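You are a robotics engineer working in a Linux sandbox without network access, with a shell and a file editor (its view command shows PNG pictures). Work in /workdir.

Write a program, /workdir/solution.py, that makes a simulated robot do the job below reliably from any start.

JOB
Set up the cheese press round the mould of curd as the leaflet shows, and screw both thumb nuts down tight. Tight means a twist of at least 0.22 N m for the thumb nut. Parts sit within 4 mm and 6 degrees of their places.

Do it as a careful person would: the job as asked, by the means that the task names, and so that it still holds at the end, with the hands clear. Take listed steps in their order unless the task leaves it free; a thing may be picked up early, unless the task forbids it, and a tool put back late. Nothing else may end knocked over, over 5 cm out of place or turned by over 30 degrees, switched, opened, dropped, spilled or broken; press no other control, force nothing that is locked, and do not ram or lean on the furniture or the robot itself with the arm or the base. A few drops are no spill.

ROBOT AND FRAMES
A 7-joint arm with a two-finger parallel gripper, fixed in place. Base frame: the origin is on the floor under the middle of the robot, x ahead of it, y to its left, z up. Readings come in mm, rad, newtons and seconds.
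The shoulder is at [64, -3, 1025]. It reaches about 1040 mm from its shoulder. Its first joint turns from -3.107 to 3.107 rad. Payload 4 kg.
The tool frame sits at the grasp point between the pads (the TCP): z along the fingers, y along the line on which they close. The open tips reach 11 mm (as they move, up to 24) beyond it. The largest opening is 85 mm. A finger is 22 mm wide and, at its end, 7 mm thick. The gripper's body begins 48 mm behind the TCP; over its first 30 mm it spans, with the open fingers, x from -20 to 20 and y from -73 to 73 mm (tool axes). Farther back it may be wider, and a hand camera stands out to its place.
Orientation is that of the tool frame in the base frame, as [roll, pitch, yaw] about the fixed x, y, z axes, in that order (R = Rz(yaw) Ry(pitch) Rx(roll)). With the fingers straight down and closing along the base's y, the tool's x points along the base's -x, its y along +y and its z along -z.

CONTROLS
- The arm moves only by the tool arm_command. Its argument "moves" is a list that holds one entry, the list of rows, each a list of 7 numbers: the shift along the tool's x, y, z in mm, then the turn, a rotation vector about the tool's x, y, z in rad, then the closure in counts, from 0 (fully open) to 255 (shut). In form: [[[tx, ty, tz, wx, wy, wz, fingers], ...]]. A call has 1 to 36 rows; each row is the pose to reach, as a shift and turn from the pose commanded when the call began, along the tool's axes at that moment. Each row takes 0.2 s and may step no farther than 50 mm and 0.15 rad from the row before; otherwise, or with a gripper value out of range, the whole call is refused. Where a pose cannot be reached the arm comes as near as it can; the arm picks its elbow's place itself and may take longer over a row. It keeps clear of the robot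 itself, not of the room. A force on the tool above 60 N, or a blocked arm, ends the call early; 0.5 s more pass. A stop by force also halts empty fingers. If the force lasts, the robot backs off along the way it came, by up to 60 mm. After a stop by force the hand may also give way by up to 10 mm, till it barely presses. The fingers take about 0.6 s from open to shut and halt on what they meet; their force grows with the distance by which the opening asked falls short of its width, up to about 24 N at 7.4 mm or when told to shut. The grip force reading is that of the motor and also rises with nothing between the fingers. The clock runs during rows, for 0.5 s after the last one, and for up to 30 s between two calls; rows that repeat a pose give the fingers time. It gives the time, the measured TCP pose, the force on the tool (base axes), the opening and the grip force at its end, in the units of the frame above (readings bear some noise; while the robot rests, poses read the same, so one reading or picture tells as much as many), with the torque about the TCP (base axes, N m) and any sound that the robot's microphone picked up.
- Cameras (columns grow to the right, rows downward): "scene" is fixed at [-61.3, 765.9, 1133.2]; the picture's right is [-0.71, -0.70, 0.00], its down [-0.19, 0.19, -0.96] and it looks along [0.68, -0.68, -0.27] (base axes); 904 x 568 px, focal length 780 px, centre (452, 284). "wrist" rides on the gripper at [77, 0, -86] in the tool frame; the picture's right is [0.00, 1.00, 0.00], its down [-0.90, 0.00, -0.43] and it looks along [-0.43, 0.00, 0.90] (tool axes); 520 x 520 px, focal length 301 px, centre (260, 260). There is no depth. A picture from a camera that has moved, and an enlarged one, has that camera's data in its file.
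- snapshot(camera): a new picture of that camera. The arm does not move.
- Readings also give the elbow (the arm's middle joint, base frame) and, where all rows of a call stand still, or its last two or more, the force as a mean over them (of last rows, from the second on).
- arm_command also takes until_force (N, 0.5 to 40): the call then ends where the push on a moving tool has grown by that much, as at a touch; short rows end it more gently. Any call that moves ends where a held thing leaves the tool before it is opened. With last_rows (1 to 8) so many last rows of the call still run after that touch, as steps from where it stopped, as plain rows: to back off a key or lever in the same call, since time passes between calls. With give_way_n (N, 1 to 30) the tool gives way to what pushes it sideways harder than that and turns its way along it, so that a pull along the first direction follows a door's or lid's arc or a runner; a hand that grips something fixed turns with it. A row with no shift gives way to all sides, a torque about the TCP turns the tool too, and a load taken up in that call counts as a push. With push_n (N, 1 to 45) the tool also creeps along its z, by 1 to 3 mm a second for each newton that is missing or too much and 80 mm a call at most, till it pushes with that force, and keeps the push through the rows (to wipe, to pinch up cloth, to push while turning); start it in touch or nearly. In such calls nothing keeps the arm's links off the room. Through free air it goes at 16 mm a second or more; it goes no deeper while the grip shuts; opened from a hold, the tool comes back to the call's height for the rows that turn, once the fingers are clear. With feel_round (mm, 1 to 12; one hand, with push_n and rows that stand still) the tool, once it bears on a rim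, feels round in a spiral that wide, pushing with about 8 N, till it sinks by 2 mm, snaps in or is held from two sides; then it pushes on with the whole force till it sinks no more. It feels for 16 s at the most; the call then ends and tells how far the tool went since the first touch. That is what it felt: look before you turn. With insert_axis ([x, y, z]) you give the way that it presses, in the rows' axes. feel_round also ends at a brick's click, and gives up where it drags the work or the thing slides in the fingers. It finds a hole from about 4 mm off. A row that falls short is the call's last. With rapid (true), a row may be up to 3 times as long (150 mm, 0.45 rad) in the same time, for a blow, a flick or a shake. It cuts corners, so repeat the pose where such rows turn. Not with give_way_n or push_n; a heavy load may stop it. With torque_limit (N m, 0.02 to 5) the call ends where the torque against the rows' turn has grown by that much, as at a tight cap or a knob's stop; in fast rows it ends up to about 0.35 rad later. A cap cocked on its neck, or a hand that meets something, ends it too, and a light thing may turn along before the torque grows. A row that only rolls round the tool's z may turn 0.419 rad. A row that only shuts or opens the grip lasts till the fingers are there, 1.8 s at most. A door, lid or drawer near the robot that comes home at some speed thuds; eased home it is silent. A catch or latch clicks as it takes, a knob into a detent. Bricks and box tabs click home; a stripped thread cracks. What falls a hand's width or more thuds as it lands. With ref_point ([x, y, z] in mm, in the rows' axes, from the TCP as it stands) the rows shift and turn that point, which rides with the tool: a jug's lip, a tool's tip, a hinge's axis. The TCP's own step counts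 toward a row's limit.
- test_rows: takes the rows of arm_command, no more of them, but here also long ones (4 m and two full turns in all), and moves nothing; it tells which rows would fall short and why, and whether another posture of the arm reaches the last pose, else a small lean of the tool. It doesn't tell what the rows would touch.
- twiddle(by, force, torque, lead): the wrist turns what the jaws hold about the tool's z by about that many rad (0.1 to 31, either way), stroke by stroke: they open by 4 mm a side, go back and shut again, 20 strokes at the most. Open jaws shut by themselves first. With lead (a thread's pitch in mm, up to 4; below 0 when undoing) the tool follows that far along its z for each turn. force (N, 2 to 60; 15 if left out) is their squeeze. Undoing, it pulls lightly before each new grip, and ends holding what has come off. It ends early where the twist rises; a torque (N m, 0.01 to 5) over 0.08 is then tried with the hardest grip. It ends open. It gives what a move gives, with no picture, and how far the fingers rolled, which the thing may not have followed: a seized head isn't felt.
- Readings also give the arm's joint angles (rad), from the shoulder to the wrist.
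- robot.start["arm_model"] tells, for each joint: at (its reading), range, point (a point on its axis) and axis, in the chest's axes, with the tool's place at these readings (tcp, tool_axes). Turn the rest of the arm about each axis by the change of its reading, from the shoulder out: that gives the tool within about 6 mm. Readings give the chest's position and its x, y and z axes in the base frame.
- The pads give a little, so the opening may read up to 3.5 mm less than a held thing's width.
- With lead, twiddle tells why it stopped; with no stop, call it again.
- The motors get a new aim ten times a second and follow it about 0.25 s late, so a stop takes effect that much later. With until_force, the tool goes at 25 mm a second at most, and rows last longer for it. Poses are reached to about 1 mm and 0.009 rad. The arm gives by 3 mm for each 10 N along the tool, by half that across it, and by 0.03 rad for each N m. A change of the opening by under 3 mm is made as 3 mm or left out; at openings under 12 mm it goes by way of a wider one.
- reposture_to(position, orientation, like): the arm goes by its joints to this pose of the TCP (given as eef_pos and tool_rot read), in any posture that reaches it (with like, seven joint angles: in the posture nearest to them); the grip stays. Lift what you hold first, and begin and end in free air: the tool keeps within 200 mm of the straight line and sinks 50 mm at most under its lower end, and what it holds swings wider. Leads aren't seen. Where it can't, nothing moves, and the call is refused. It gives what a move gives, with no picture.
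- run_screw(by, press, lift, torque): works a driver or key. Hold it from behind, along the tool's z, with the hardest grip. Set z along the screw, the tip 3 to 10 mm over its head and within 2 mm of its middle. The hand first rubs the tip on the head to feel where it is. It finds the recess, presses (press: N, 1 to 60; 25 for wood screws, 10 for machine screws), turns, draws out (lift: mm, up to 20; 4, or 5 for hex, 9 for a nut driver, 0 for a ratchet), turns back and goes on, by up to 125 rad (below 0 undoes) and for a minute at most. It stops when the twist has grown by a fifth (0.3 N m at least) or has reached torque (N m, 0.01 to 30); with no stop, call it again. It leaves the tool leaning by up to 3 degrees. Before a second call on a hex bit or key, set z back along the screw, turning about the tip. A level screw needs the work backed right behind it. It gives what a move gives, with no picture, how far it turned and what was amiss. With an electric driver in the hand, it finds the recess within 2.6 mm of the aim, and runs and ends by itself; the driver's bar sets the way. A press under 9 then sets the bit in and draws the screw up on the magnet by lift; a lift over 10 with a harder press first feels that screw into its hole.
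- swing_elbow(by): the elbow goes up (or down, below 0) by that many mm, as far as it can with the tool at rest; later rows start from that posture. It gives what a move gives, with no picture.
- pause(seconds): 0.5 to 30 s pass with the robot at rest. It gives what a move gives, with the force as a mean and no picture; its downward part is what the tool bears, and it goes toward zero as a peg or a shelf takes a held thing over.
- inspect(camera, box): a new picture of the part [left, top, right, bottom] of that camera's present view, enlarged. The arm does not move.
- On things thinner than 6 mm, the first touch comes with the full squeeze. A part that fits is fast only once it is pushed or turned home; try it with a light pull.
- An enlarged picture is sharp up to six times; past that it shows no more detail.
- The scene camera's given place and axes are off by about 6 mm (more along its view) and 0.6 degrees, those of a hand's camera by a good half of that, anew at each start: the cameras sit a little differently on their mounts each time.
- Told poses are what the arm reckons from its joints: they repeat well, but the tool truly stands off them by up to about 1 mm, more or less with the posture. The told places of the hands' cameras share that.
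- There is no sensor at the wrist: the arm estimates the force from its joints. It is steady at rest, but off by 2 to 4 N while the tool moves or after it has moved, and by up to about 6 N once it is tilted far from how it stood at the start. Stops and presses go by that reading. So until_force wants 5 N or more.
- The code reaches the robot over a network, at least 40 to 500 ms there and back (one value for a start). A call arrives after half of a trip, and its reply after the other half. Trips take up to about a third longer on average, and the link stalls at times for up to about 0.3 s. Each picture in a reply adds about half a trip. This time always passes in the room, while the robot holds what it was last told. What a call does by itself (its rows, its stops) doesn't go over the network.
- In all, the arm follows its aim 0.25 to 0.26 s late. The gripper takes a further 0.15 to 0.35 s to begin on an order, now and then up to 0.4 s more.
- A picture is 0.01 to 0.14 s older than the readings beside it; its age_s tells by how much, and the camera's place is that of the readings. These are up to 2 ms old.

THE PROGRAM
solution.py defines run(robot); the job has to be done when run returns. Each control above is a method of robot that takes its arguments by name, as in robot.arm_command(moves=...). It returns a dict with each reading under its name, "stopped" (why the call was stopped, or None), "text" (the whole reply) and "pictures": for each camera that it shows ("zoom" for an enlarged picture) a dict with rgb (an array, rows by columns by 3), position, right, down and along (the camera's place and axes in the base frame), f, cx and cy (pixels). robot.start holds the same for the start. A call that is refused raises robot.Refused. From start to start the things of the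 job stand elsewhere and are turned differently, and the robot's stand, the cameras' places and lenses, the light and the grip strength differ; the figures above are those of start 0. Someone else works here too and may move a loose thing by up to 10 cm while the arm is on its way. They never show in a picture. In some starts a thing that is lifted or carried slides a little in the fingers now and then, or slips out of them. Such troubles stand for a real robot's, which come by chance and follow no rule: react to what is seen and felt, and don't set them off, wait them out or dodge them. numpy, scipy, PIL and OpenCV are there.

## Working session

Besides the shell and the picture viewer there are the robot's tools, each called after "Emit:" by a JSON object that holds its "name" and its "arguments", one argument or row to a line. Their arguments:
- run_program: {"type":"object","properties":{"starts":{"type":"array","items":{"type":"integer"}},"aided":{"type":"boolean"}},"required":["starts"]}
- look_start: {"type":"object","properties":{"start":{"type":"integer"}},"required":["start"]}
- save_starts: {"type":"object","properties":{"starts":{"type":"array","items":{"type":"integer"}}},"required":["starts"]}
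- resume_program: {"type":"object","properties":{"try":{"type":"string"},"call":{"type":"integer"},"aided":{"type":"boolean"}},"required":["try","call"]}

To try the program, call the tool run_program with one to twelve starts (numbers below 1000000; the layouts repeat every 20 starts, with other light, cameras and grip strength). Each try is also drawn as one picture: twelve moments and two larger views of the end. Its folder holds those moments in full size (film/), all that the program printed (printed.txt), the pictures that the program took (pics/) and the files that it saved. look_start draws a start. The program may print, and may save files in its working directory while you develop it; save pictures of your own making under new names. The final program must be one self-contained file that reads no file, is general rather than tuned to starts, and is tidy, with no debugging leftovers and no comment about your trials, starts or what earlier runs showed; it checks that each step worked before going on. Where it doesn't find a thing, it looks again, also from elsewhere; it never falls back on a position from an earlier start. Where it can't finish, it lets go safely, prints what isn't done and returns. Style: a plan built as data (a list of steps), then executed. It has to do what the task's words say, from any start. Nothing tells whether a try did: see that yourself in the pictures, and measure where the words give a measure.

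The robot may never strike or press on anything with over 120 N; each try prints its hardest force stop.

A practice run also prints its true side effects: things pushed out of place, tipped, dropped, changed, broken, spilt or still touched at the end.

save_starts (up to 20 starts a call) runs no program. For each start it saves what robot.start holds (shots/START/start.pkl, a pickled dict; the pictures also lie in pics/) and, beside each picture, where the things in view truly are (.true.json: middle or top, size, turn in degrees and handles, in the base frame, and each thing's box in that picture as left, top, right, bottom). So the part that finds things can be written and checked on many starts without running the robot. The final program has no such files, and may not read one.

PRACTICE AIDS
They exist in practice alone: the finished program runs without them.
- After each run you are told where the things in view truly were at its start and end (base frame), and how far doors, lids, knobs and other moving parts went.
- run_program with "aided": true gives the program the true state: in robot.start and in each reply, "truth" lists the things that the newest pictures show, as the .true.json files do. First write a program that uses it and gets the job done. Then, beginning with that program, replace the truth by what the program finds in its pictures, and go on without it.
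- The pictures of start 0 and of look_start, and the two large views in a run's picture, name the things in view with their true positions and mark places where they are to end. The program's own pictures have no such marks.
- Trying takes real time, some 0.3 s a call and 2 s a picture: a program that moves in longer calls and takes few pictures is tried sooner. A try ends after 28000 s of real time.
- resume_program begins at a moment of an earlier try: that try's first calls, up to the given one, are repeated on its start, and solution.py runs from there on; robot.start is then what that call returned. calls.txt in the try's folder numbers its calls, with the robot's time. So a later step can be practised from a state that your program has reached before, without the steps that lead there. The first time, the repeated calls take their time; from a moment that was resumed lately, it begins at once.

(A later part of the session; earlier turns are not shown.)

View /workdir/v/f.png

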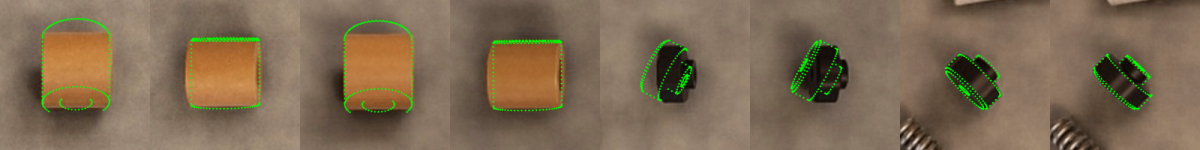

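```bash
cd /workdir/dev && wc -l *.py && cat build.sh && cat p1_shapes.py
```

```text
    24 c1.py
    26 core.py
    88 d_log.py
     4 d_probe.py
    22 d_servo.py
     8 d_survey.py
    20 d_torque.py
    37 d_tumble.py
    12 data.py
     8 edit.py
    56 lib0.py
    59 lib1.py
    20 m1.py
    10 m2.py
   261 p1_shapes.py
   285 p2_vision.py
   173 p3_arm.py
   232 p4_bench.py
   392 p5_steps.py
    16 sheet.py
    17 showfit.py
    31 sm.py
     9 t1.py
    23 t10.py
    11 t11.py
    31 t12.py
    12 t13.py
    19 t14.py
    19 t15.py
     5 t16.py
    10 t17.py
    13 t18.py
     5 t19.py
    15 t2.py
    15 t20.py
     8 t21.py
    10 t22.py
    11 t23.py
     7 t24.py
    14 t25.py
    13 t26.py
    19 t27.py
    14 t28.py
    18 t29.py
    19 t3.py
    21 t30.py
    11 t31.py
    19 t32.py
    21 t33.py
     6 t34.py
    12 t35.py
    28 t4.py
    15 t5.py
    12 t6.py
    24 t7.py
    25 t8.py
    12 t9.py
    33 vis.py
  2360 total
#!/bin/bash
# usage: build.sh [extra dev modules...]
cd /workdir/dev; cat p[0-9]_*.py "$@" > ../solution.py; python3 -m py_compile ../solution.py && wc -l ../solution.py
"""Sets up the cheese press round the mould of curd and tightens both thumb nuts.

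Lengths are in mm, angles in rad, places in the robot's base frame. Parts are found by
fitting models of their shapes to pictures from the wrist camera.
"""
import copy
import itertools
import re
from collections import namedtuple
from contextlib import suppress
from dataclasses import dataclass

import cv2
import numpy as np
from scipy import ndimage, sparse
from scipy.spatial import Delaunay, cKDTree
from scipy.spatial.transform import Rotation

X, Y, Z = np.eye(3)
QUARTER = np.pi / 2
TABLE = 740.0                               # height of the table top
WORK_AREA = (290, 930, -420, 660)           # x and y limits of the search for parts
RODS = (-85.0, 85.0)                        # the rods' places along the base and the bars


class Trouble(Exception):
    """Something did not go as planned."""


# ---------------------------------------------------------------- geometry

def unit(v):
    return v / np.maximum(np.linalg.norm(v, axis=-1, keepdims=True), 1e-9)


def turn(vector):
    return Rotation.from_rotvec(vector).as_matrix()


def turn_vector(R):
    return Rotation.from_matrix(R).as_rotvec()


def wrap(angle, period=2 * np.pi):
    return (angle + period / 2) % period - period / 2


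def bearing(v):
    return float(np.arctan2(v[1], v[0]))


def direction(angle):
    return np.array([np.cos(angle), np.sin(angle), 0.0])


def at_height(point, z):
    return np.array([point[0], point[1], z], float)


@dataclass
class Pose:
    p: np.ndarray
    R: np.ndarray

    def __matmul__(self, other):
        return Pose(self.p + self.R @ other.p, self.R @ other.R)

    def inverse(self):
        return Pose(-self.R.T @ self.p, self.R.T)

    def out(self, points):
        return points @ self.R.T + self.p

    def into(self, points):
        return (points - self.p) @ self.R

    def turned(self, R, about):
        return Pose(about + R @ (self.p - about), R @ self.R)

    def shifted(self, by):
        return Pose(self.p + by, self.R)

    def spun(self, angle):
        return Pose(self.p, self.R @ turn(angle * Z))

    @property
    def tipped(self):
        """By how many quarter turns it is off upright."""
        return round(np.arccos(np.clip(self.R[2, 2], -1, 1)) / QUARTER)


HERE = Pose(np.zeros(3), np.eye(3))


class Round(namedtuple("Round", "r low high bevel bore x", defaults=(0.0, 0.0, 0.0))):
    """An upright cylinder or tube with bevelled ends."""

    def distance(self, P):
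        out = np.hypot(P[..., 0] - self.x, P[..., 1])
        side = np.maximum(out - self.r, self.bore - out) if self.bore else out - self.r
        end = np.maximum(self.low - P[..., 2], P[..., 2] - self.high)
        inside = np.maximum(np.maximum(side, end), (side + end + self.bevel) * 0.707)
        return np.where((side > 0) & (end > 0), np.maximum(inside, np.hypot(side, end)), inside)

    def edges(self, eye=None):
        """Points and tangents of the rims, and of the outline as seen from `eye`."""
        b, rims = self.bevel, set()
        for r, top in [(self.r, self.r - b)] + [(self.bore, self.bore + b)] * bool(self.bore):
            rims |= {(top, self.high), (r, self.high - b), (r, self.low + b)}
        for r, z in sorted(rims):
            a = np.linspace(0, 2 * np.pi, int(np.clip(r * 3, 24, 90)), endpoint=False)
            radial = np.c_[np.cos(a), np.sin(a), 0 * a]
            yield r * radial + [self.x, 0, z], np.cross(Z, radial)
        if eye is not None and np.hypot(*eye[:2]) > 1.1 * self.r:
            z = np.arange(self.low + b + 1, self.high - b, 2.5)[:, None]
            for side in (-1, 1):
                a = bearing(eye) + side * np.arccos(self.r / np.hypot(*eye[:2]))
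                yield self.r * direction(a) + z * Z, np.tile(Z, (len(z), 1))


class Box(namedtuple("Box", "low high")):
    """A box between two corners."""

    def distance(self, P):
        d = np.maximum(self.low - P, P - self.high)
        return np.linalg.norm(np.maximum(d, 0), axis=-1) + np.minimum(d.max(-1), 0)

    def edges(self, eye):
        for axis, corner in itertools.product(range(3), self.corners):
            if corner[axis] == self.low[axis]:
                along = np.eye(3)[axis]
                s = np.arange(2, self.high[axis] - self.low[axis] - 1, 4.0)[:, None]
                yield corner + s * along, np.tile(along, (len(s), 1))

    @property
    def corners(self):
        return np.array(list(itertools.product(*zip(self.low, self.high))), float)


class Shape:
    """Solids less holes, and the colours of their skin. The origin is the middle of the foot."""

    def __init__(self, solids, holes, *colours):
        self.solids, self.holes, self.colours = solids, holes, colours
        self.round = isinstance(solids[0], Round)
        self.half = np.max([(s.r, s.r) if self.round else s.high[:2] for s in solids], 0)
        self.height = max(s.high if self.round else s.high[2] for s in solids)
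        self.radius = np.linalg.norm([*self.half[self.round:], self.height / 2])
        self.skin = self.surface()
        points = np.vstack([self.edges(1e4 * Z)[0], self.skin])
        self.hull = points[np.unique(np.round(points / 7), axis=0, return_index=True)[1]]

    def distance(self, P):
        d = np.min([s.distance(P) for s in self.solids], 0)
        return np.max([d] + [-h.distance(P) for h in self.holes], 0)

    def surface(self):
        step = max(1.5, np.sqrt(self.half.prod()) / 14)
        axes = [np.arange(-h - step, h + 2 * step, step) for h in self.half]
        P = np.stack(np.meshgrid(*axes, np.arange(-step, self.height + 2 * step, step)), -1).reshape(-1, 3)
        P = P[abs(self.distance(P)) < step / 2 + 0.01]
        for _ in range(3):
            slope = np.stack([self.distance(P + e) - self.distance(P - e) for e in np.eye(3) * 0.05], -1)
            P = P - unit(slope) * self.distance(P)[:, None]
        return P[abs(self.distance(P)) < 0.1]

    def edges(self, eye):
        edges = itertools.chain(*(s.edges(eye) for s in self.solids), *(h.edges() for h in self.holes))
        P, T = map(np.vstack, zip(*edges))
        real = abs(self.distance(P)) < 0.3
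        return P[real], T[real]


@dataclass(eq=False)
class Thing:
    kind: str
    pose: Pose

    @property
    def shape(self):
        return LYING_SPRING if self.kind == "spring" and self.pose.tipped == 1 else SHAPES[self.kind]

    def distance(self, P):
        return self.shape.distance(self.pose.into(P))

    @property
    def middle(self):
        return self.pose.out(Z * self.shape.height / 2)

    @property
    def has_yaw(self):
        """Whether it looks different when turned on the spot."""
        return not self.shape.round or self.pose.tipped == 1

    def reversed(self):
        """The same thing end for end."""
        return Thing(self.kind, self.pose.turned(turn(np.pi * self.pose.R[:, 1]), self.middle))


def resting(kind, spot, yaw=0.0, tipped=0):
    """A part that rests on this spot, tipped by so many quarter turns."""
    shape, R = SHAPES[kind], turn(yaw * Z) @ turn(tipped * QUARTER * Y)
    middle = spot + Z * (shape.half[0] if tipped == 1 else shape.height / 2)
    return Thing(kind, Pose(middle - R[:, 2] * shape.height / 2, R))


# ---------------------------------------------------------------- the parts and the hand

# Colours as (red - green, green - blue, brightness) on a log scale, relative to the table
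# top: first the mean, then the tolerance.
COLOURS = {
    "curd": ((0.08, 0.45, -0.1), (0.1, 0.2, 0.5)),
    "pine": ((0.09, 0.19, 0.1), (0.07, 0.11, 0.5)),
    "walnut": ((0.48, 0.32, -0.95), (0.17, 0.2, 0.6)),
    "beech": ((0.30, 0.48, -0.15), (0.13, 0.22, 0.5)),
    "brass": ((0.37, 0.85, -0.55), (0.2, 0.4, 0.7)),
    "blue": ((-0.46, -0.38, -0.35), (0.25, 0.25, 0.6)),
    "black": ((0.08, 0.0, -1.6), (0.2, 0.25, 0.55)),
    "white": ((-0.04, -0.05, 0.35), (0.1, 0.15, 0.35)),
    "steel": ((0.08, 0.07, -0.4), (0.1, 0.15, 0.6)),
    "coil": ((0.02, -0.02, -0.25), (0.15, 0.2, 1.2)),
}
ROD_HOLES = [Round(4.8, -0.25, 18.25, x=x) for x in RODS]
SHAPES = {
    "base": Shape([Box((-110, -75, 0), (110, 75, 32))], [Round(61, 26, 32.25)], "pine"),
    "rod": Shape([Round(4, 0, 179, 0.8)], [], "steel"),
    "pan": Shape([Round(60, 0, 18, 0, 58), Round(50, 3, 9, 1, 46), Round(58.5, 0, 4)], [], "steel"),
    "mould": Shape([Round(45, 0, 72, 0, 42), Round(42.5, 0, 49)], [], "white", "curd"),
    "follower": Shape([Round(40, 0, 8, 0.8), Round(9, 6, 26, 2)], [], "blue"),
    "block": Shape([Round(20, 0, 40, 0.8, 9.6)], [], "beech"),
    "dark bar": Shape([Box((-105, -17, 0), (105, 17, 18))], ROD_HOLES + [Round(9.5, 8, 18.25)], "walnut"),
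    "post": Shape([Round(9, 0, 85, 0.8)], [], "white"),
    "seat": Shape([Round(14, 0, 10, 0.8, 4.8)], [], "brass"),
    "spring": Shape([Round(9.2, 0, 36, 1.2, 6)], [], "coil"),
    "pale bar": Shape([Box((-105, -17, 0), (105, 17, 16))],
                      [hole._replace(high=16.25) for hole in ROD_HOLES] + [Round(10.5, -0.25, 16.25)], "pine"),
    "nut": Shape([Round(17.3, 6, 20, 1.5), Round(9, 0, 7)], [Round(4, -0.25, 20.25)], "black"),
}
LYING_SPRING = Shape([Round(9.2, 0, 36)], [], "coil")
ROLLERS = ("block", "post", "seat", "spring", "nut")        # can come to lie on their sides
ONE_WAY = ("post", "nut")                                   # those of them that have a top end


def fingertip(opening):
    """How far the fingertips reach beyond the TCP."""
    return float(np.sqrt(57.5 ** 2 - (opening / 2 - 5.5) ** 2) - 33)


def finger_boxes(opening):
    """The fingers and their links, in the tool frame."""
    y, z = opening / 2, fingertip(opening)
    finger = [((-11, y, z - 38), (11, y + 7, z)), ((-9, y + 7, z - 40), (9, y + 14, z - 5)),
              ((-18, y + 1, z - 57), (18, y + 31, z - 38)), ((-20, 9, -90), (20, max(y + 31, 62), z - 55))]
    mirrored = [((a[0], -b[1], a[2]), (b[0], -a[1], b[2])) for a, b in finger]
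    return [Box(*b) for b in finger + mirrored] + [Box((-20, -38, -80), (20, 38, -48))]


# The gripper's body, the wrist, its fitting and the camera, in the tool frame.
WRIST_BOXES = [Box((-55, -42, -130), (42, 42, -80)), Box((-46, -46, -340), (46, 46, -130)),
               Box((40, -46, -175), (85, 46, -140)), Box((42, -20, -125), (108, 20, -76))]
WRIST_CORNERS = np.vstack([box.corners for box in WRIST_BOXES])
```

```bash
cd /workdir/dev && cat p2_vision.py
```

```text
# ---------------------------------------------------------------- seeing

def smooth(image, sigma):
    return cv2.GaussianBlur(image, (0, 0), sigma)


def edge_field(image, sigma):
    """Edges as vectors at twice their angle, of length near 1 where the edge is clear."""
    image = smooth(image, sigma)
    gx, gy = (cv2.Sobel(image, cv2.CV_32F, *d, scale=sigma / 8) for d in ((1, 0), (0, 1)))
    xx, yy, xy = (np.einsum("ijk,ijk->ij", a, b) for a, b in ((gx, gx), (gy, gy), (gx, gy)))
    return np.dstack([xx - yy, 2 * xy]) / (xx + yy + 0.03 ** 2)[..., None]


def edge_pattern(tangents):
    """What `edge_field` holds at edges that run this way."""
    twice = 2 * np.arctan2(tangents[:, 1], tangents[:, 0])
    return -np.c_[np.cos(twice), np.sin(twice)]


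class View:
    """A picture from the wrist camera. `seat` corrects the told place of the camera."""

    def __init__(self, picture, tool, opening, seat):
        self.rgb, self.f = picture["rgb"], picture["f"]
        self.centre = np.array([picture["cx"], picture["cy"]])
        axes = np.array([picture[k] for k in ("right", "down", "along")], float).T
        self.told = Pose(np.array(picture["position"], float), Rotation.from_matrix(axes).as_matrix())
        self.tool, self.camera = tool, self.told @ seat
        self.log = smooth(np.log(self.rgb.astype(np.float32) + 6), 0.7)
        self.free = np.pad(np.ones(np.subtract(self.rgb.shape[:2], 6), np.float32), 3)
        for box in finger_boxes(opening):
            outline = cv2.convexHull(np.int32(self.project(tool.out(box.corners))))
            cv2.fillConvexPoly(self.free, outline, 0)
        self.fields = {}

    def project(self, P):
        local = self.camera.into(P)
        return local[..., :2] / np.maximum(local[..., 2:], 5) * self.f + self.centre

    def sample(self, image, P):
        uv = (self.project(P) - 0.5).astype(np.float32)
        return cv2.remap(image, uv, None, cv2.INTER_LINEAR, borderMode=cv2.BORDER_REPLICATE)

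    def pixel(self, point):
        """The size of a pixel at this point."""
        return max(self.camera.into(point)[2], 5) / self.f

    def sees(self, P, things):
        """Which points are in the picture and hidden neither by the hand nor by these things."""
        seen = self.sample(self.free, P[None])[0] > 0.9
        way = unit(self.camera.p - P)
        for thing in things:
            radius = thing.shape.radius
            depth = ((thing.middle - P) * way).sum(1, keepdims=True)
            near = seen & (np.linalg.norm(P + way * np.maximum(depth, 0) - thing.middle, axis=1) < radius)
            if near.any():
                first = np.maximum(depth[near] - radius, 0.6)
                steps = first + (depth[near] + radius - first) * np.linspace(0, 1, 36) ** 1.7
                rays = P[near, None] + way[near, None] * steps[..., None]
                seen[near] = (thing.distance(rays) > -0.12).all(1)
        return seen

    def suited_to(self, thing, white):
        """The view itself, or for a lying spring one in which its turns merge into one body on a dark ground."""
        if thing.shape is not LYING_SPRING:
            return self
        size = int(6 / self.pixel(thing.middle)) | 1
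        grey, disc = self.log.mean(2), cv2.getStructuringElement(cv2.MORPH_ELLIPSE, (size, size))
        ridges = cv2.morphologyEx(grey, cv2.MORPH_CLOSE, disc) - cv2.morphologyEx(grey, cv2.MORPH_OPEN, disc)
        light = white.mean() - 3 + 18 * np.clip(ridges - 0.05, 0, 0.16)
        view = copy.copy(self)
        view.log, view.fields = smooth(self.log + np.float32(light - grey)[..., None], size / 6), {}
        return view

    def edges_of(self, group, others):
        """The visible edge points of a group of things, and their tangents."""
        edges = [(t.pose, *t.shape.edges(t.pose.into(self.camera.p))) for t in group]
        P = np.vstack([pose.out(P) for pose, P, _ in edges])
        T = np.vstack([T @ pose.R.T for pose, _, T in edges])
        seen = self.sees(P, [*group, *(t for t in others if t not in group)])
        return P[seen], T[seen]

    def edge_match(self, P, T, moved, blur):
        """How well the picture's edges run along these, for each set of moved points."""
        sigma = max(1.4 ** round(np.log(blur / self.pixel(P.mean(0))) / np.log(1.4)), 0.8)
        if sigma not in self.fields:
            self.fields[sigma] = edge_field(self.log, sigma)
        pattern = edge_pattern(self.project(P + T) - self.project(P))
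        return np.einsum("ijk,jk->i", self.sample(self.fields[sigma], moved), pattern)

    def edge_offsets(self, P, T, across, reach):
        """How far across each edge the picture's edge lies, and its clearness."""
        pixel = self.pixel(P.mean(0))
        reach = max(reach, 1.6 * pixel)
        s = np.linspace(-1.5 * reach, 1.5 * reach, 49)
        line = P[:, None] + s[:, None] * across[:, None]
        profile = sum(self.sample(self.log, line + k * T[:, None]) for k in (-0.5, 0, 0.5)) / 3
        sigma = max(pixel * 0.7, reach / 10, 0.08) / (s[1] - s[0])
        slope = np.linalg.norm(ndimage.gaussian_filter1d(profile, sigma, axis=1, order=1), axis=-1) * sigma
        peaks = (slope == ndimage.maximum_filter1d(slope, 3, axis=1)) & (abs(s) <= reach)
        merit = peaks * np.sqrt(slope) * np.exp(-(s / reach) ** 2)
        best = merit.argmax(1)
        strength = slope[np.arange(len(P)), best] * (merit.max(1) > 0)
        return s[best], strength ** 2 / (strength ** 2 + 0.02 ** 2)


def likeness(log, colours, white):
    """How like the nearest of some colours these pixels are, from 0 to 1."""
    tones = (log - white) @ np.float32([[1, 0, 0], [-1, 1, 1], [0, -1, 0]])
    offs = [(((tones - mean) / spread) ** 2).sum(-1) for mean, spread in np.float32([COLOURS[c] for c in colours])]
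    return np.exp(-np.min(offs, 0) / 2)


def motions(view, P, frame, doubt):
    """How the points move before the camera as each of the twelve unknowns of a fit changes."""
    parts = []
    for sign, pose in ((1, frame), (-1, view.camera)):
        axes = sign * pose.R.T[:, None]
        parts += [axes + 0 * P, np.cross(axes, P - pose.p)]
    return np.vstack(parts) * doubt[:, None, None]


def search(edges, frame, doubt):
    """The change, in units of the doubt, that matches best: tried at random, ever more finely."""
    skip = sum(len(P) for _, P, _ in edges) // (150 + 25 * len(edges)) + 1
    edges = [(view, P[::skip], T[::skip], motions(view, P[::skip], frame, doubt)) for view, P, T in edges]
    reach = np.mean([np.sqrt((moves ** 2).sum((0, 2)).mean()) for *_, moves in edges])
    unknowns, chance, results = np.count_nonzero(doubt), np.random.default_rng(0), []
    for _ in range(min(unknowns - 1, 5) or 1):
        best = np.zeros((1, 12))
        for size in (0.6, 0.3, 0.15, 0.08, 0.04):
            tries = best[chance.integers(len(best), size=min(30 * unknowns ** 2, 750))]
            tries = np.clip(tries + size * chance.normal(size=tries.shape), -1.2, 1.2) * (doubt > 0)
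            tries, blur = np.vstack([best, tries]), max(reach * size / 14, 0.35)
            match = sum(view.edge_match(P, T, P + np.tensordot(tries, moves, 1), blur) for view, P, T, moves in edges)
            match *= 1 - 0.04 * (tries ** 2).sum(1)
            best = tries[np.argsort(-match)[:10]]
        results.append((match.max(), best[0]))
    return max(results, key=lambda result: result[0])[1]


def refinement(edges, frame, doubt, reach):
    """The change, in units of the doubt, that lays the edges on those seen within reach."""
    rows = []
    for view, P, T in edges:
        across = unit(np.cross(T, P - view.camera.p))
        slopes = (motions(view, P, frame, doubt) * across).sum(2).T
        rows.append(np.column_stack([slopes, *view.edge_offsets(P, T, across, reach)]))
    rows, step = np.vstack(rows), np.zeros(12)
    A, offset, clearness = rows[:, :12], rows[:, 12], rows[:, 13]
    for spread in (1.0, 0.6, 0.4, 0.3):
        weight = clearness / (1 + ((offset - A @ step) / (spread * reach)) ** 2) ** 2
        step = np.linalg.solve(A.T * weight @ A + 4 * np.eye(12), A.T * weight @ offset)
    return step


def fit(views, group, others, doubt, frame=None, camera_doubt=(0,) * 6):
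    """Moves a rigid group of things till its edges lie on those in the pictures.

    `doubt` is how far its place and turn may be off, along and about the axes of `frame`.
    With `camera_doubt` the camera's seat on the hand is fitted too, and the views are set by it.
    """
    doubt = np.r_[doubt, camera_doubt]
    frame = frame or HERE.shifted(np.mean([t.middle for t in group], 0))
    for reaches in ([None], [1.0, 0.8, 0.6, 0.45]):
        edges = [(view, *view.edges_of(group, others)) for view in views]
        edges = [e for e in edges if len(e[1]) > 8]
        for reach in reaches if edges else []:
            step = doubt * (refinement(edges, frame, doubt, reach) if reach else search(edges, frame, doubt))
            change = frame @ Pose(step[:3], turn(step[3:6])) @ frame.inverse()
            edges = [(view, change.out(P), T @ change.R.T) for view, P, T in edges]
            for thing in group:
                thing.pose = change @ thing.pose
            for view in views:
                view.camera = view.camera @ Pose(step[6:9], turn(step[9:]))


Rating = namedtuple("Rating", "edges colour seen")


def rate(views, thing, others, white):
    """How well the thing's edges and colour agree with the pictures, and how much of it shows."""
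    edge, colour, counts = 0.0, 0.0, np.zeros(2)
    skin = thing.pose.out(thing.shape.skin[::len(thing.shape.skin) // 300 + 1])
    for view in views:
        P, T = view.edges_of([thing], others)
        seen = skin[view.sees(skin, [thing, *(t for t in others if t is not thing)])]
        if len(P) and len(seen):
            edge += view.edge_match(P, T, P[None], 0.4)[0]
            colour += likeness(view.sample(view.log, seen[None]), thing.shape.colours, white).sum()
            counts += len(P), len(seen)
    return Rating(max(edge, 0) / (counts[0] + 10), colour / (counts[1] + 5), counts[1] / len(skin))


def stripes(views, thing, white):
    """How much more colourful the upper half of a thing is than its lower half."""
    P, upper = thing.pose.out(thing.shape.skin), thing.shape.skin[:, 2] > thing.shape.height / 2
    colour = np.concatenate([np.ptp(view.sample(view.log, P[None])[0] - white, axis=1) for view in views])
    seen, upper = np.concatenate([view.sees(P, [thing]) for view in views]), np.tile(upper, len(views))
    return np.subtract(*(colour[seen & half].sum() / ((seen & half).sum() + 5) for half in (upper, ~upper)))


class Map:
    """Several pictures laid over each other as the table looks from above."""

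    STEP = 1.5

    def __init__(self, views, white):
        x0, x1, y0, y1 = WORK_AREA
        x, y = np.meshgrid(np.arange(x0, x1, self.STEP), np.arange(y0, y1, self.STEP))
        self.cells, self.views, self.white = np.dstack([x, y, TABLE + 0 * x]), views, white

    def layers(self, model, height):
        """Edges, and likeness to the model's colours, on a plane at this height over the table."""
        total, count = 0.0, 0.3
        for view in self.views:
            P = self.cells + height * Z
            view = view.suited_to(Thing(model.kind, Pose(at_height(view.camera.p, TABLE), model.pose.R)), self.white)
            log, free = view.sample(view.log, P), view.sample(view.free, P)[..., None]
            total = total + free * np.dstack([edge_field(log, 0.9), likeness(log, model.shape.colours, self.white)])
            count = count + free
        return total / count

    def response(self, layer, P, values):
        reach = int(np.abs(P[:, :2]).max() / self.STEP) + 2
        kernel = np.zeros((2 * reach + 1,) * 2, np.float32)
        column, row = np.int32(np.round(P[:, :2] / self.STEP)).T + reach
        np.add.at(kernel, (row, column), values / len(P))
        return cv2.filter2D(layer, -1, kernel, borderType=cv2.BORDER_CONSTANT)

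    def guesses(self, kind, count, tipped=0, floor=0.0):
        """The places where a part of this kind most likely rests, so tipped and so high over the table."""
        model = resting(kind, 0 * Z, tipped=tipped)
        shape, pose, body = model.shape, model.pose, model.shape.solids[0]
        P, T = shape.edges(pose.into(1e4 * Z))
        P, T = pose.out(P), T @ pose.R.T
        height = max(pose.out(z * Z)[2] for z in (body.low, body.high)) if shape.round else shape.height
        rim = (P[:, 2] > height - 2.5) & ((P[:, 2] < height + 2.5) | (tipped == 1)) & (abs(T[:, 2]) < 0.7)
        skin = pose.out(shape.skin[shape.distance(shape.skin + pose.R[2]) > 0.5])
        layers = self.layers(model, floor + height)
        yaws = np.arange(0, np.pi * (1 + (kind in ONE_WAY)), max(0.052, 3 / shape.radius)) if model.has_yaw else [0.0]
        peaks = []
        for sector in np.array_split(yaws, 1 + (tipped == 1)):      # a lying part's outline is ambiguous
            best, best_yaw = np.zeros((2, *self.cells.shape[:2]), np.float32)
            for yaw in sector:
                R = turn(yaw * Z)
                pattern = edge_pattern(T[rim] @ R.T)
                edges = sum(self.response(layers[..., k], P[rim] @ R.T, pattern[:, k]) for k in (0, 1))
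                score = np.maximum(edges, 0) ** 2 * (self.response(layers[..., 2], skin @ R.T, 1.0) + 0.1)
                best_yaw[score > best], best = yaw, np.maximum(score, best)
            top = (best > 1e-4) & (best == ndimage.maximum_filter(best, 15))
            peaks += zip(best[top], self.cells[top], best_yaw[top])
        for _, spot, yaw in sorted(peaks, key=lambda peak: -peak[0])[:count]:
            yield resting(kind, spot + floor * Z, yaw, tipped)


def stereo(a, b, step=2.5):
    """Points on what stands over the table, from two pictures taken side by side."""
    baseline = at_height(b.camera.p - a.camera.p, 0)
    u, v = np.meshgrid(np.arange(-700, 700, step), np.arange(-450, 450, step))
    P = at_height(a.camera.p + baseline / 2, TABLE) + np.dstack([u, v]) @ unit(np.array([baseline, np.cross(Z, baseline)]))
    free = [view.sample(view.free, P) > 0.9 for view in (a, b)]
    matcher = cv2.StereoSGBM_create(-56, 176, 7, 1200, 7000, 1, 31, 12, 200, 2, cv2.STEREO_SGBM_MODE_SGBM_3WAY)
    shifts = matcher.compute(*(view.sample(view.rgb, P) * f[..., None] for view, f in zip((a, b), free))) / 16
    rows, columns = np.nonzero((shifts > 0) & free[0])
    shift, P = shifts[rows, columns], P[rows, columns]
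    P = P + (a.camera.p - P) * (shift / (shift + np.linalg.norm(baseline) / step))[:, None]
    return P[free[1][rows, np.maximum(np.int32(columns - shift), 0)] & (P[:, 2] > TABLE + 12)]


def dense(P):
    """One point for each cell that holds several."""
    _, first, count = np.unique(np.round(P / 12), axis=0, return_index=True, return_counts=True)
    return P[first[count > 3]]


def standing(P):
    """The points without the small patches that float in the air."""
    pairs = cKDTree(P).query_pairs(32, output_type="ndarray")
    links = sparse.coo_matrix((np.ones(len(pairs)), pairs.T), shape=(len(P),) * 2)
    patch = sparse.csgraph.connected_components(links, directed=False)[1]
    return P[np.isin(patch, patch[P[:, 2] < TABLE + 35]) | (np.bincount(patch)[patch] > 60)]
```

```bash
cd /workdir/dev && cat p3_arm.py p4_bench.py
```

```text
# ---------------------------------------------------------------- the arm

SHOULDER = np.array([60.0, 0.0, 1025.0])
UPPER_ARM, FOREARM, HAND = 420.8, 314.4, 309.5
JITTER = np.diag([0.4] * 3 + [0.003] * 3) ** 2      # scatter of the reached pose about the commanded one


class Lost(Trouble):
    """The part has left the fingers."""


def attitude(heading, lean=0.0):
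    """Fingers down, the camera's side facing `heading`, the fingers leant towards that side."""
    return turn(heading * Z) @ np.diag([1.0, -1.0, -1.0]) @ turn(lean * Y)


def heading_of(tool):
    return bearing(np.cross(Z, tool.R[:, 1]))


def azimuth(point):
    return bearing(point - SHOULDER)


def roll_of(tool):
    """About the angle of the arm's last joint."""
    return wrap(heading_of(tool) - azimuth(tool.p))


def spare_reach(tool):
    """How far this pose lies inside what the arm reaches with its upper arm leaning forward."""
    way = tool.p - HAND * tool.R[:, 2] - SHOULDER
    span = np.linalg.norm(way)
    corner = np.arccos(np.clip((span ** 2 + UPPER_ARM ** 2 - FOREARM ** 2) / (2 * span * UPPER_ARM), -1, 1))
    slant = np.arccos(way[2] / span) - corner
    elbow = UPPER_ARM * (direction(bearing(way)) * np.sin(slant) + Z * np.cos(slant))
    bend = np.arccos(np.clip(unit(way - elbow) @ tool.R[:, 2], -1, 1))
    return min(729 - span, span - 265, 200 * min(1.98 - bend, bend - 0.3, slant - 0.1))


def within_reach(tool):
    """The pose, drawn in or pushed out as far as the arm needs."""
    outward = direction(azimuth(tool.p))
    way = outward if (tool.p - HAND * tool.R[:, 2] - SHOULDER) @ outward < 400 else -outward
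    poses = (tool.shifted(way * s) for s in range(0, 400, 3))
    return next((pose for pose in poses if spare_reach(pose) >= 0), tool)


def line(start, end, step):
    """Poses from `start` to `end`; the hand turns the way round that its last joint allows."""
    sweep = azimuth(end.p) + roll_of(end) - azimuth(start.p) - roll_of(start)
    sweep = wrap(sweep) if abs(wrap(sweep)) < 0.3 else sweep
    bend = turn_vector((turn(sweep * Z) @ start.R).T @ end.R)
    rows = max(np.linalg.norm(end.p - start.p) / step, (abs(sweep) + np.linalg.norm(bend)) / 0.13, 1)
    return [Pose(start.p + k * (end.p - start.p), turn(k * sweep * Z) @ start.R @ turn(k * bend))
            for k in np.linspace(0, 1, int(np.ceil(rows - 0.02)) + 1)[1:]]


def thinned(start, poses, step):
    """As few of the poses as keep the rows within this step."""
    kept = [start]
    for pose, following in zip(poses, poses[1:]):
        if len(line(kept[-1], following, step)) > 1:
            kept += line(kept[-1], pose, step)
    return kept[1:] + line(kept[-1], poses[-1], step)


class Arm:
    """Moves the tool and the fingers, and takes pictures."""

    def __init__(self, robot):
        self.robot, self.opening, self.camera_seat = robot, 85.0, HERE
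        self.held_width = None
        self.take_up(robot.start)
        first = View(robot.start["pictures"]["wrist"], self.tool, self.width, HERE)
        self.mount = self.tool.inverse() @ first.told
        self.focus, self.side = first.f, len(first.rgb)

    def read(self, reply):
        self.reply, self.width = reply, reply["grip_width"]
        R = Rotation.from_euler("xyz", reply["tool_rot"]).as_matrix()
        self.tool = Pose(np.array(reply["eef_pos"], float), R)

    def take_up(self, reply):
        """Goes on from a pose that was not commanded here."""
        self.read(reply)
        self.aim, self.aim_doubt = self.tool, JITTER

    def follow(self, poses, guard=None):
        """Runs through these poses. With a guard, in N, it stops at a touch and then returns True."""
        options = {"until_force": guard} if guard else {}
        poses = [pose for a, b in zip([self.aim, *poses], poses) for pose in line(a, b, 45)]
        for first in range(0, len(poses), 22):
            stretch = [self.aim, *poses[first:first + 22]]
            steps = [self.aim.inverse() @ pose for pose in stretch[1:]]
            rows = [[*s.p.tolist(), *turn_vector(s.R).tolist(), 3 * (85 - self.opening)] for s in steps]
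            reply = self.robot.arm_command(moves=[rows], **options)
            self.read(reply)
            touched = bool(guard) and "as much as was asked" in (reply["stopped"] or "")
            fault = reply["stopped"] or "out of reach" in reply["text"] and "out of reach"
            if touched:
                passed = [p for a, b in zip(stretch, stretch[1:]) for p in line(a, b, 0.2)]
                self.aim = min(passed, key=lambda pose: np.linalg.norm(pose.p - self.tool.p))
                self.aim_doubt = self.aim_doubt + JITTER / 2
            elif fault:
                self.take_up(reply)
            else:
                self.settle(stretch[-1])
            if self.held_width and (self.width < min(self.held_width / 2, 8) or "left the tool" in (fault or "")):
                self.held_width = None
                raise Lost("the part slipped out of the fingers")
            if touched:
                return True
            if fault:
                raise Trouble("the arm stopped: " + fault)
        return False

    def settle(self, aim):
        """Keeps track of the commanded pose, about which the readings scatter, with a Kalman filter."""
        carry = np.eye(6)
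        carry[:3, 3:] = np.cross(np.eye(3), aim.p - self.aim.p).T
        doubt = carry @ self.aim_doubt @ carry.T + JITTER / 100
        gain = doubt @ np.linalg.inv(doubt + JITTER) * (np.linalg.norm(self.reply["wrist_force"]) < 6)
        off = gain @ np.r_[self.tool.p - aim.p, turn_vector(self.tool.R @ aim.R.T)]
        self.aim, self.aim_doubt = Pose(aim.p + off[:3], turn(off[3:]) @ aim.R), doubt - gain @ doubt

    def move(self, goal, step=25.0, guard=None):
        return self.follow(line(self.aim, goal, step), guard)

    def rise(self, by):
        self.follow([within_reach(pose) for pose in line(self.aim, self.aim.shifted(by * Z), 11)])

    def roll(self, by, step=0.13):
        """Turns the tool about its own axis, clockwise as seen from the wrist."""
        angles = np.linspace(0, by, int(abs(by) / step) + 2)[1:]
        self.follow([self.aim.spun(angle) for angle in angles])

    def unwind(self, limit=2.2):
        """Turns the last joint away from its stops."""
        angle = self.reply["joint angles"][6]
        if abs(angle) > limit:
            self.roll(angle - np.sign(angle) * (limit - 0.3))

    def straighten(self):
        """Brings the elbow and the wrist back to their plain posture. It wants free air."""
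        joints = self.reply["joint angles"]
        if abs(joints[2]) > 0.7 or abs(joints[4]) > 1.4:
            like = [azimuth(self.tool.p), 0.2, 0.0, 1.5, 0.0, 1.0, float(roll_of(self.tool))]
            with suppress(self.robot.Refused):
                self.take_up(self.robot.reposture_to(position=self.reply["eef_pos"],
                                                     orientation=self.reply["tool_rot"], like=like))

    def fingers(self, opening):
        self.opening, self.held_width = float(opening), None
        for _ in range(3):
            before = self.width
            self.follow([self.aim])
            if abs(self.width - opening) < 1.5 or abs(self.width - before) < 0.5:
                break

    def look(self, point=None, radius=None):
        """The whole picture, or an enlarged one of a ball round this point."""
        if point is None:
            picture = self.robot.snapshot(camera="wrist")["pictures"]["wrist"]
        else:
            x, y, z = (self.tool @ self.mount @ self.camera_seat).into(point)
            half = np.clip(radius * self.focus * np.linalg.norm([x, y, z]) / z ** 2, self.side / 12, self.side / 2)
            middle = np.clip(np.array([x, y]) / z * self.focus + self.side / 2, half, self.side - half)
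            box = [*np.int32(middle - half).tolist(), *(np.int32(middle - half) + int(2 * half)).tolist()]
            picture = self.robot.inspect(camera="wrist", box=box)["pictures"]["zoom"]
        return View(picture, self.tool, self.width, self.camera_seat)


# ---------------------------------------------------------------- the table and what is on it

# The loose parts and their numbers, those that are easiest to tell first.
KIT = {"follower": 1, "dark bar": 1, "pale bar": 1, "mould": 1, "pan": 1, "block": 1,
       "nut": 2, "seat": 2, "post": 1, "spring": 2}
# Rows from which the table is looked over, as x, heading and the stops in y. The sets take turns.
SURVEYS = [[(370, 0, (-400, -230, -60, 110, 280, 450)), (630, 0, (390, 210, 30, -150, -330)), (570, -1.6, (-270, -170))],
           [(440, 0, (-310, -140, 30, 200, 370, 530)), (690, 0, (290, 120, -50, -220))]]
# Heights over the table at which a fallen part is looked for, as it may lie on something.
FLOORS = (0.0, 8.0, 20.0, 32.0)


def sideways(thing, reach):
    """The doubt about a thing that rests level, and may be off by so much."""
    return [reach, reach, 0, 0, 0, thing.has_yaw * reach / (1.6 * thing.shape.radius)]


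def convincing(kind, rating, edges=0.48):
    """Whether the pictures bear a part out. A coil's outline is ragged."""
    return rating.edges > edges - 0.18 * (kind == "spring") and rating.colour > 0.15


def gaps(tool, opening, obstacles, load=()):
    """The distance to the obstacles from each piece of the hand and of its load."""
    P, margins = tool.into(obstacles[0]), obstacles[1]
    near = (np.hypot(P[:, 0], P[:, 1]) < 170) & (P[:, 2] < 140)
    P, margins = P[near], margins[near]
    pieces = [*finger_boxes(opening), *WRIST_BOXES, *load]
    return np.array([np.min(piece.distance(P) - margins, initial=40) for piece in pieces])


class Bench:
    """Knows where everything stands, and takes the hand past it."""

    def __init__(self, arm):
        self.arm = arm
        self.press, self.loose = {}, []         # parts that are in place, by name, and the others
        self.held, self.hold = None, None       # the part in the fingers, and its pose in the tool frame
        self.clutter = None                     # points on the things that are no parts
        self.white = None                       # the colour of the table top
        self.ground = np.empty((0, 2))          # points that are known to lie on the table top
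        self.surveys = itertools.cycle(SURVEYS)

    @property
    def things(self):
        return [*self.press.values(), *self.loose]

    def rate(self, views, thing):
        return rate(views, thing, self.things + [self.held] * bool(self.held), self.white)

    def fit(self, views, group, doubt, frame=None):
        fit(views, group, self.things + [self.held] * bool(self.held), doubt, frame)

    def locate(self, views, part, reach, level=True):
        """Fits a loose part, at any height and slant unless it rests level, and rates it."""
        views = [view.suited_to(part, self.white) for view in views]
        if level:
            self.fit(views, [part], sideways(part, reach))
        else:
            slant = min(0.3, 15 / part.shape.radius)
            doubt = [reach + 3] * 3 + [slant, slant, 0 if part.shape.round else slant / 3]
            self.fit(views, [part], doubt, Pose(part.middle, part.pose.R))
        return self.rate(views, part)

    def obstacles(self, without=None):
        """Points on everything but the table, each with the distance to keep from it."""
        hulls = np.vstack([t.pose.out(t.shape.hull) for t in self.things if t is not without])
        clutter = np.empty((0, 3)) if self.clutter is None else self.clutter
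        return np.vstack([hulls, clutter]), np.r_[np.zeros(len(hulls)), 0.15 * (clutter[:, 2] - TABLE)]

    def travel(self, goal):
        """Takes the hand to a pose, going over whatever is in the way."""
        start, obstacles, best = self.arm.aim, self.obstacles(), (-np.inf, None)
        load = [Thing(self.held.kind, self.hold)] if self.held else []

        def room(pose):
            """Straight over the two ends the hand goes exactly, and needs less of a gap."""
            aside = min(np.hypot(*(pose.p - t.p)[:2]) + 70 * np.linalg.norm(pose.R - t.R) for t in (start, goal))
            return gaps(pose, self.arm.width, obstacles, load).min() + max(17 - aside / 2, 0)

        for level in np.arange(0, 360, 30) + max(start.p[2], goal.p[2]):
            stops = [start, *(Pose(at_height(t.p, level), t.R) for t in (start, goal)), goal]
            legs = [[within_reach(pose) for pose in line(a, b, 12)] for a, b in zip(stops, stops[1:])]
            merit = min(22, *map(room, itertools.chain(*legs)))
            if merit > best[0] + 2:
                best = merit, legs
            if merit >= 20 or level > 1130:
                break
        if best[0] < 8:
            raise Trouble("there is no free way for the hand")
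        for leg in best[1]:
            if np.abs(np.r_[leg[-1].p - self.arm.aim.p, 50 * (leg[-1].R - self.arm.aim.R).ravel()]).max() > 1:
                self.arm.follow(thinned(self.arm.aim, leg, 28 if self.held else 42))

    def view_from(self, point, heading, lean, distance):
        """Takes the camera to look at this point."""
        R = attitude(heading, lean)
        tool = Pose(point - R @ (self.arm.mount.p + distance * unit(Z - 0.15 * X)), R)
        obstacles = self.obstacles()
        poses = (within_reach(tool.shifted(up * Z)) for up in range(0, 300, 15))
        self.travel(next((p for p in poses if gaps(p, self.arm.width, obstacles).min() > 22), tool))

    def retreat(self):
        """Takes the hand up into free air."""
        self.arm.rise(max(1090 - self.arm.aim.p[2], 0))
        self.arm.unwind()
        self.arm.straighten()

    def survey(self):
        """Looks over the whole table and notes the parts that are not yet in place."""
        arm, views, pairs, first = self.arm, [], [], self.clutter is None
        arm.fingers(85)
        for x, heading, stops in next(self.surveys):
            wide = []
            for y in stops:
                arm.move(Pose(np.array([x, y, 1090.0]), attitude(heading, 0.44)), 40)
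                arm.straighten()
                views.append(arm.look(arm.tool.p + 140 * direction(heading) - 350 * Z, 210))
                wide += [arm.look()] if first else []
            pairs += zip(wide, wide[1:])
        if first:
            self.white = np.median(np.vstack([v.log[::4, ::4].reshape(-1, 3) for v in views]), 0)
            self.find_press(views)
            for view in itertools.chain(*pairs):
                view.camera = view.told @ arm.camera_seat
            self.clutter = standing(dense(np.vstack([stereo(*pair) for pair in pairs])))
        else:
            self.follow_press(views)
        self.loose = [part for part in self.loose if convincing(part.kind, self.locate(views, part, 3), 0.45)]
        chart = Map(views, self.white)
        for floor, fallen in itertools.product(FLOORS[:1 if first else None], (False, True)[:1 if first else None]):
            for kind in KIT:
                tipped = [1, 2][:(kind in ROLLERS) + (kind == "nut")] if fallen else [0]
                self.seek(chart, kind, tipped, floor, trusted=first)
        self.clutter = standing(self.clutter)
        self.ground = np.vstack([self.ground, *(t.pose.out(t.shape.hull)[:, :2] for t in self.things)])

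    def missing(self, kind):
        return KIT[kind] - sum(t.kind == kind for t in self.things)

    def seek(self, chart, kind, tipped, floor, trusted):
        """Notes missing parts of this kind that the map shows and, unless trusted, a closer look too."""
        for part in self.candidates(chart, kind, tipped, floor) if self.missing(kind) else []:
            if self.missing(kind) and self.has_room(part) and (trusted or self.examine(part)):
                self.loose.append(part)
                self.clutter = self.clutter[np.min([t.distance(self.clutter) for t in self.things], 0) > 22]

    def candidates(self, chart, kind, tipped=(0,), floor=0.0):
        """Parts of this kind that the pictures show, the likeliest first."""
        scores = {}
        for quarters in tipped:
            for guess in itertools.islice(filter(self.has_room, chart.guesses(kind, 40, quarters, floor)), 7):
                rating = self.locate(chart.views, guess, 11 if guess.shape.radius > 50 else 5, level=not floor)
                if convincing(kind, rating):
                    scores[guess] = rating.edges * min(rating.colour, 0.35)
        return sorted(scores, key=scores.get, reverse=True)

    def examine(self, part):
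        """Fits a part, either end up, to two close pictures. Returns whether it is really there."""
        views = []
        for aside in (-85, 85):
            point = part.middle + aside * direction(azimuth(part.middle) + QUARTER)
            self.view_from(point, azimuth(point), 0.3, 190 + part.shape.radius)
            views.append(self.arm.look(part.middle, part.shape.radius + 15))
        for level in (True, False):
            rivals = [Thing(part.kind, part.pose), part.reversed()][:1 + (part.kind in ONE_WAY)]
            ratings = {rival: self.locate(views, rival, 5, level) for rival in rivals}
            best = max(rivals, key=lambda t: stripes(views, t, self.white) if t.kind == "post" else ratings[t].edges)
            if convincing(part.kind, ratings[best], 0.58):
                part.pose = best.pose
                return True
        return False

    def has_room(self, part):
        """Whether a part can rest here: not inside another one, nor under anything else."""
        hull = part.pose.out(part.shape.hull)
        over = np.empty((0, 3)) if self.clutter is None else self.clutter
        over = over[over[:, 2] > hull[:, 2].max() + 20]
        return (all(t.distance(hull).min() > -3 and np.linalg.norm(t.middle - part.middle) > 8 for t in self.things)
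                and (np.linalg.norm((over - part.middle)[:, :2], axis=1) < 25).sum() < 6)

    def free_spots(self, part, tipped):
        """Poses in which the part could rest among the other things, the nearest first."""
        others, ground = self.obstacles(without=part), Delaunay(self.ground)
        yaws = np.arange(8) * QUARTER / 2 if tipped == 1 else [heading_of(part.pose) + np.pi]
        for offset in sorted(itertools.product(range(-500, 501, 25), repeat=2), key=np.linalg.norm):
            for yaw in yaws:
                spot = resting(part.kind, at_height(part.middle[:2] + offset, TABLE), yaw, tipped)
                on_table = (ground.find_simplex(spot.pose.out(part.shape.hull)[:, :2]) >= 0).mean() > 0.8
                if on_table and (spot.distance(others[0]) - others[1]).min() > 22:
                    yield spot

    def find_press(self, views):
        """Finds the base and its rods, and calibrates the camera on them."""
        self.press = {}
        base = next(iter(self.candidates(Map(views, self.white), "base")), None)
        if base is None:
            raise Trouble("the base of the press was not found")
        group = [base] + [Thing("rod", base.pose @ HERE.shifted(x * X + 38 * Z)) for x in RODS]
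        self.press = dict(zip(("base", "rod 1", "rod 2"), group))
        views = list(views)
        for swing in (-1.6, 0, 1.6):
            self.view_from(base.pose.p + 60 * Z, azimuth(base.pose.p) + swing, 0.05, 380)
            views.append(self.arm.look(base.pose.p + 70 * Z, 170))
        for size in (1.0, 0.4):
            fit(views, group, [], sideways(base, 10 * size), camera_doubt=size * np.repeat([5, 0.01], 3))
        self.arm.camera_seat = views[0].told.inverse() @ views[0].camera

    def follow_press(self, views):
        """Follows the press, with all that is on it, in case it has been shifted."""
        base, group = self.press["base"], list(self.press.values())
        self.fit(views, group, sideways(base, 5))
        if self.rate(views, base).edges < 0.45:
            guesses = list(Map(views, self.white).guesses("base", 5))
            for guess in guesses:
                fit(views, [guess], [], sideways(guess, 8))
            pose = max([base, *guesses], key=lambda t: rate(views, t, [], self.white).edges).pose
            change = pose.spun(0 if pose.R[:, 0] @ base.pose.R[:, 0] > 0 else np.pi) @ base.pose.inverse()
            for thing in group:
                thing.pose = change @ thing.pose

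    def view_press(self):
        """A picture of the press from the front."""
        base = self.press["base"].pose
        ahead = bearing(base.R[:, 1] * np.sign(base.R[:, 1] @ direction(azimuth(base.p))))
        self.view_from(base.p + 130 * Z, ahead, 0.65, 295)
        self.arm.straighten()
        view = self.arm.look(base.p + 125 * Z, 175)
        self.follow_press([view])
        return view
```

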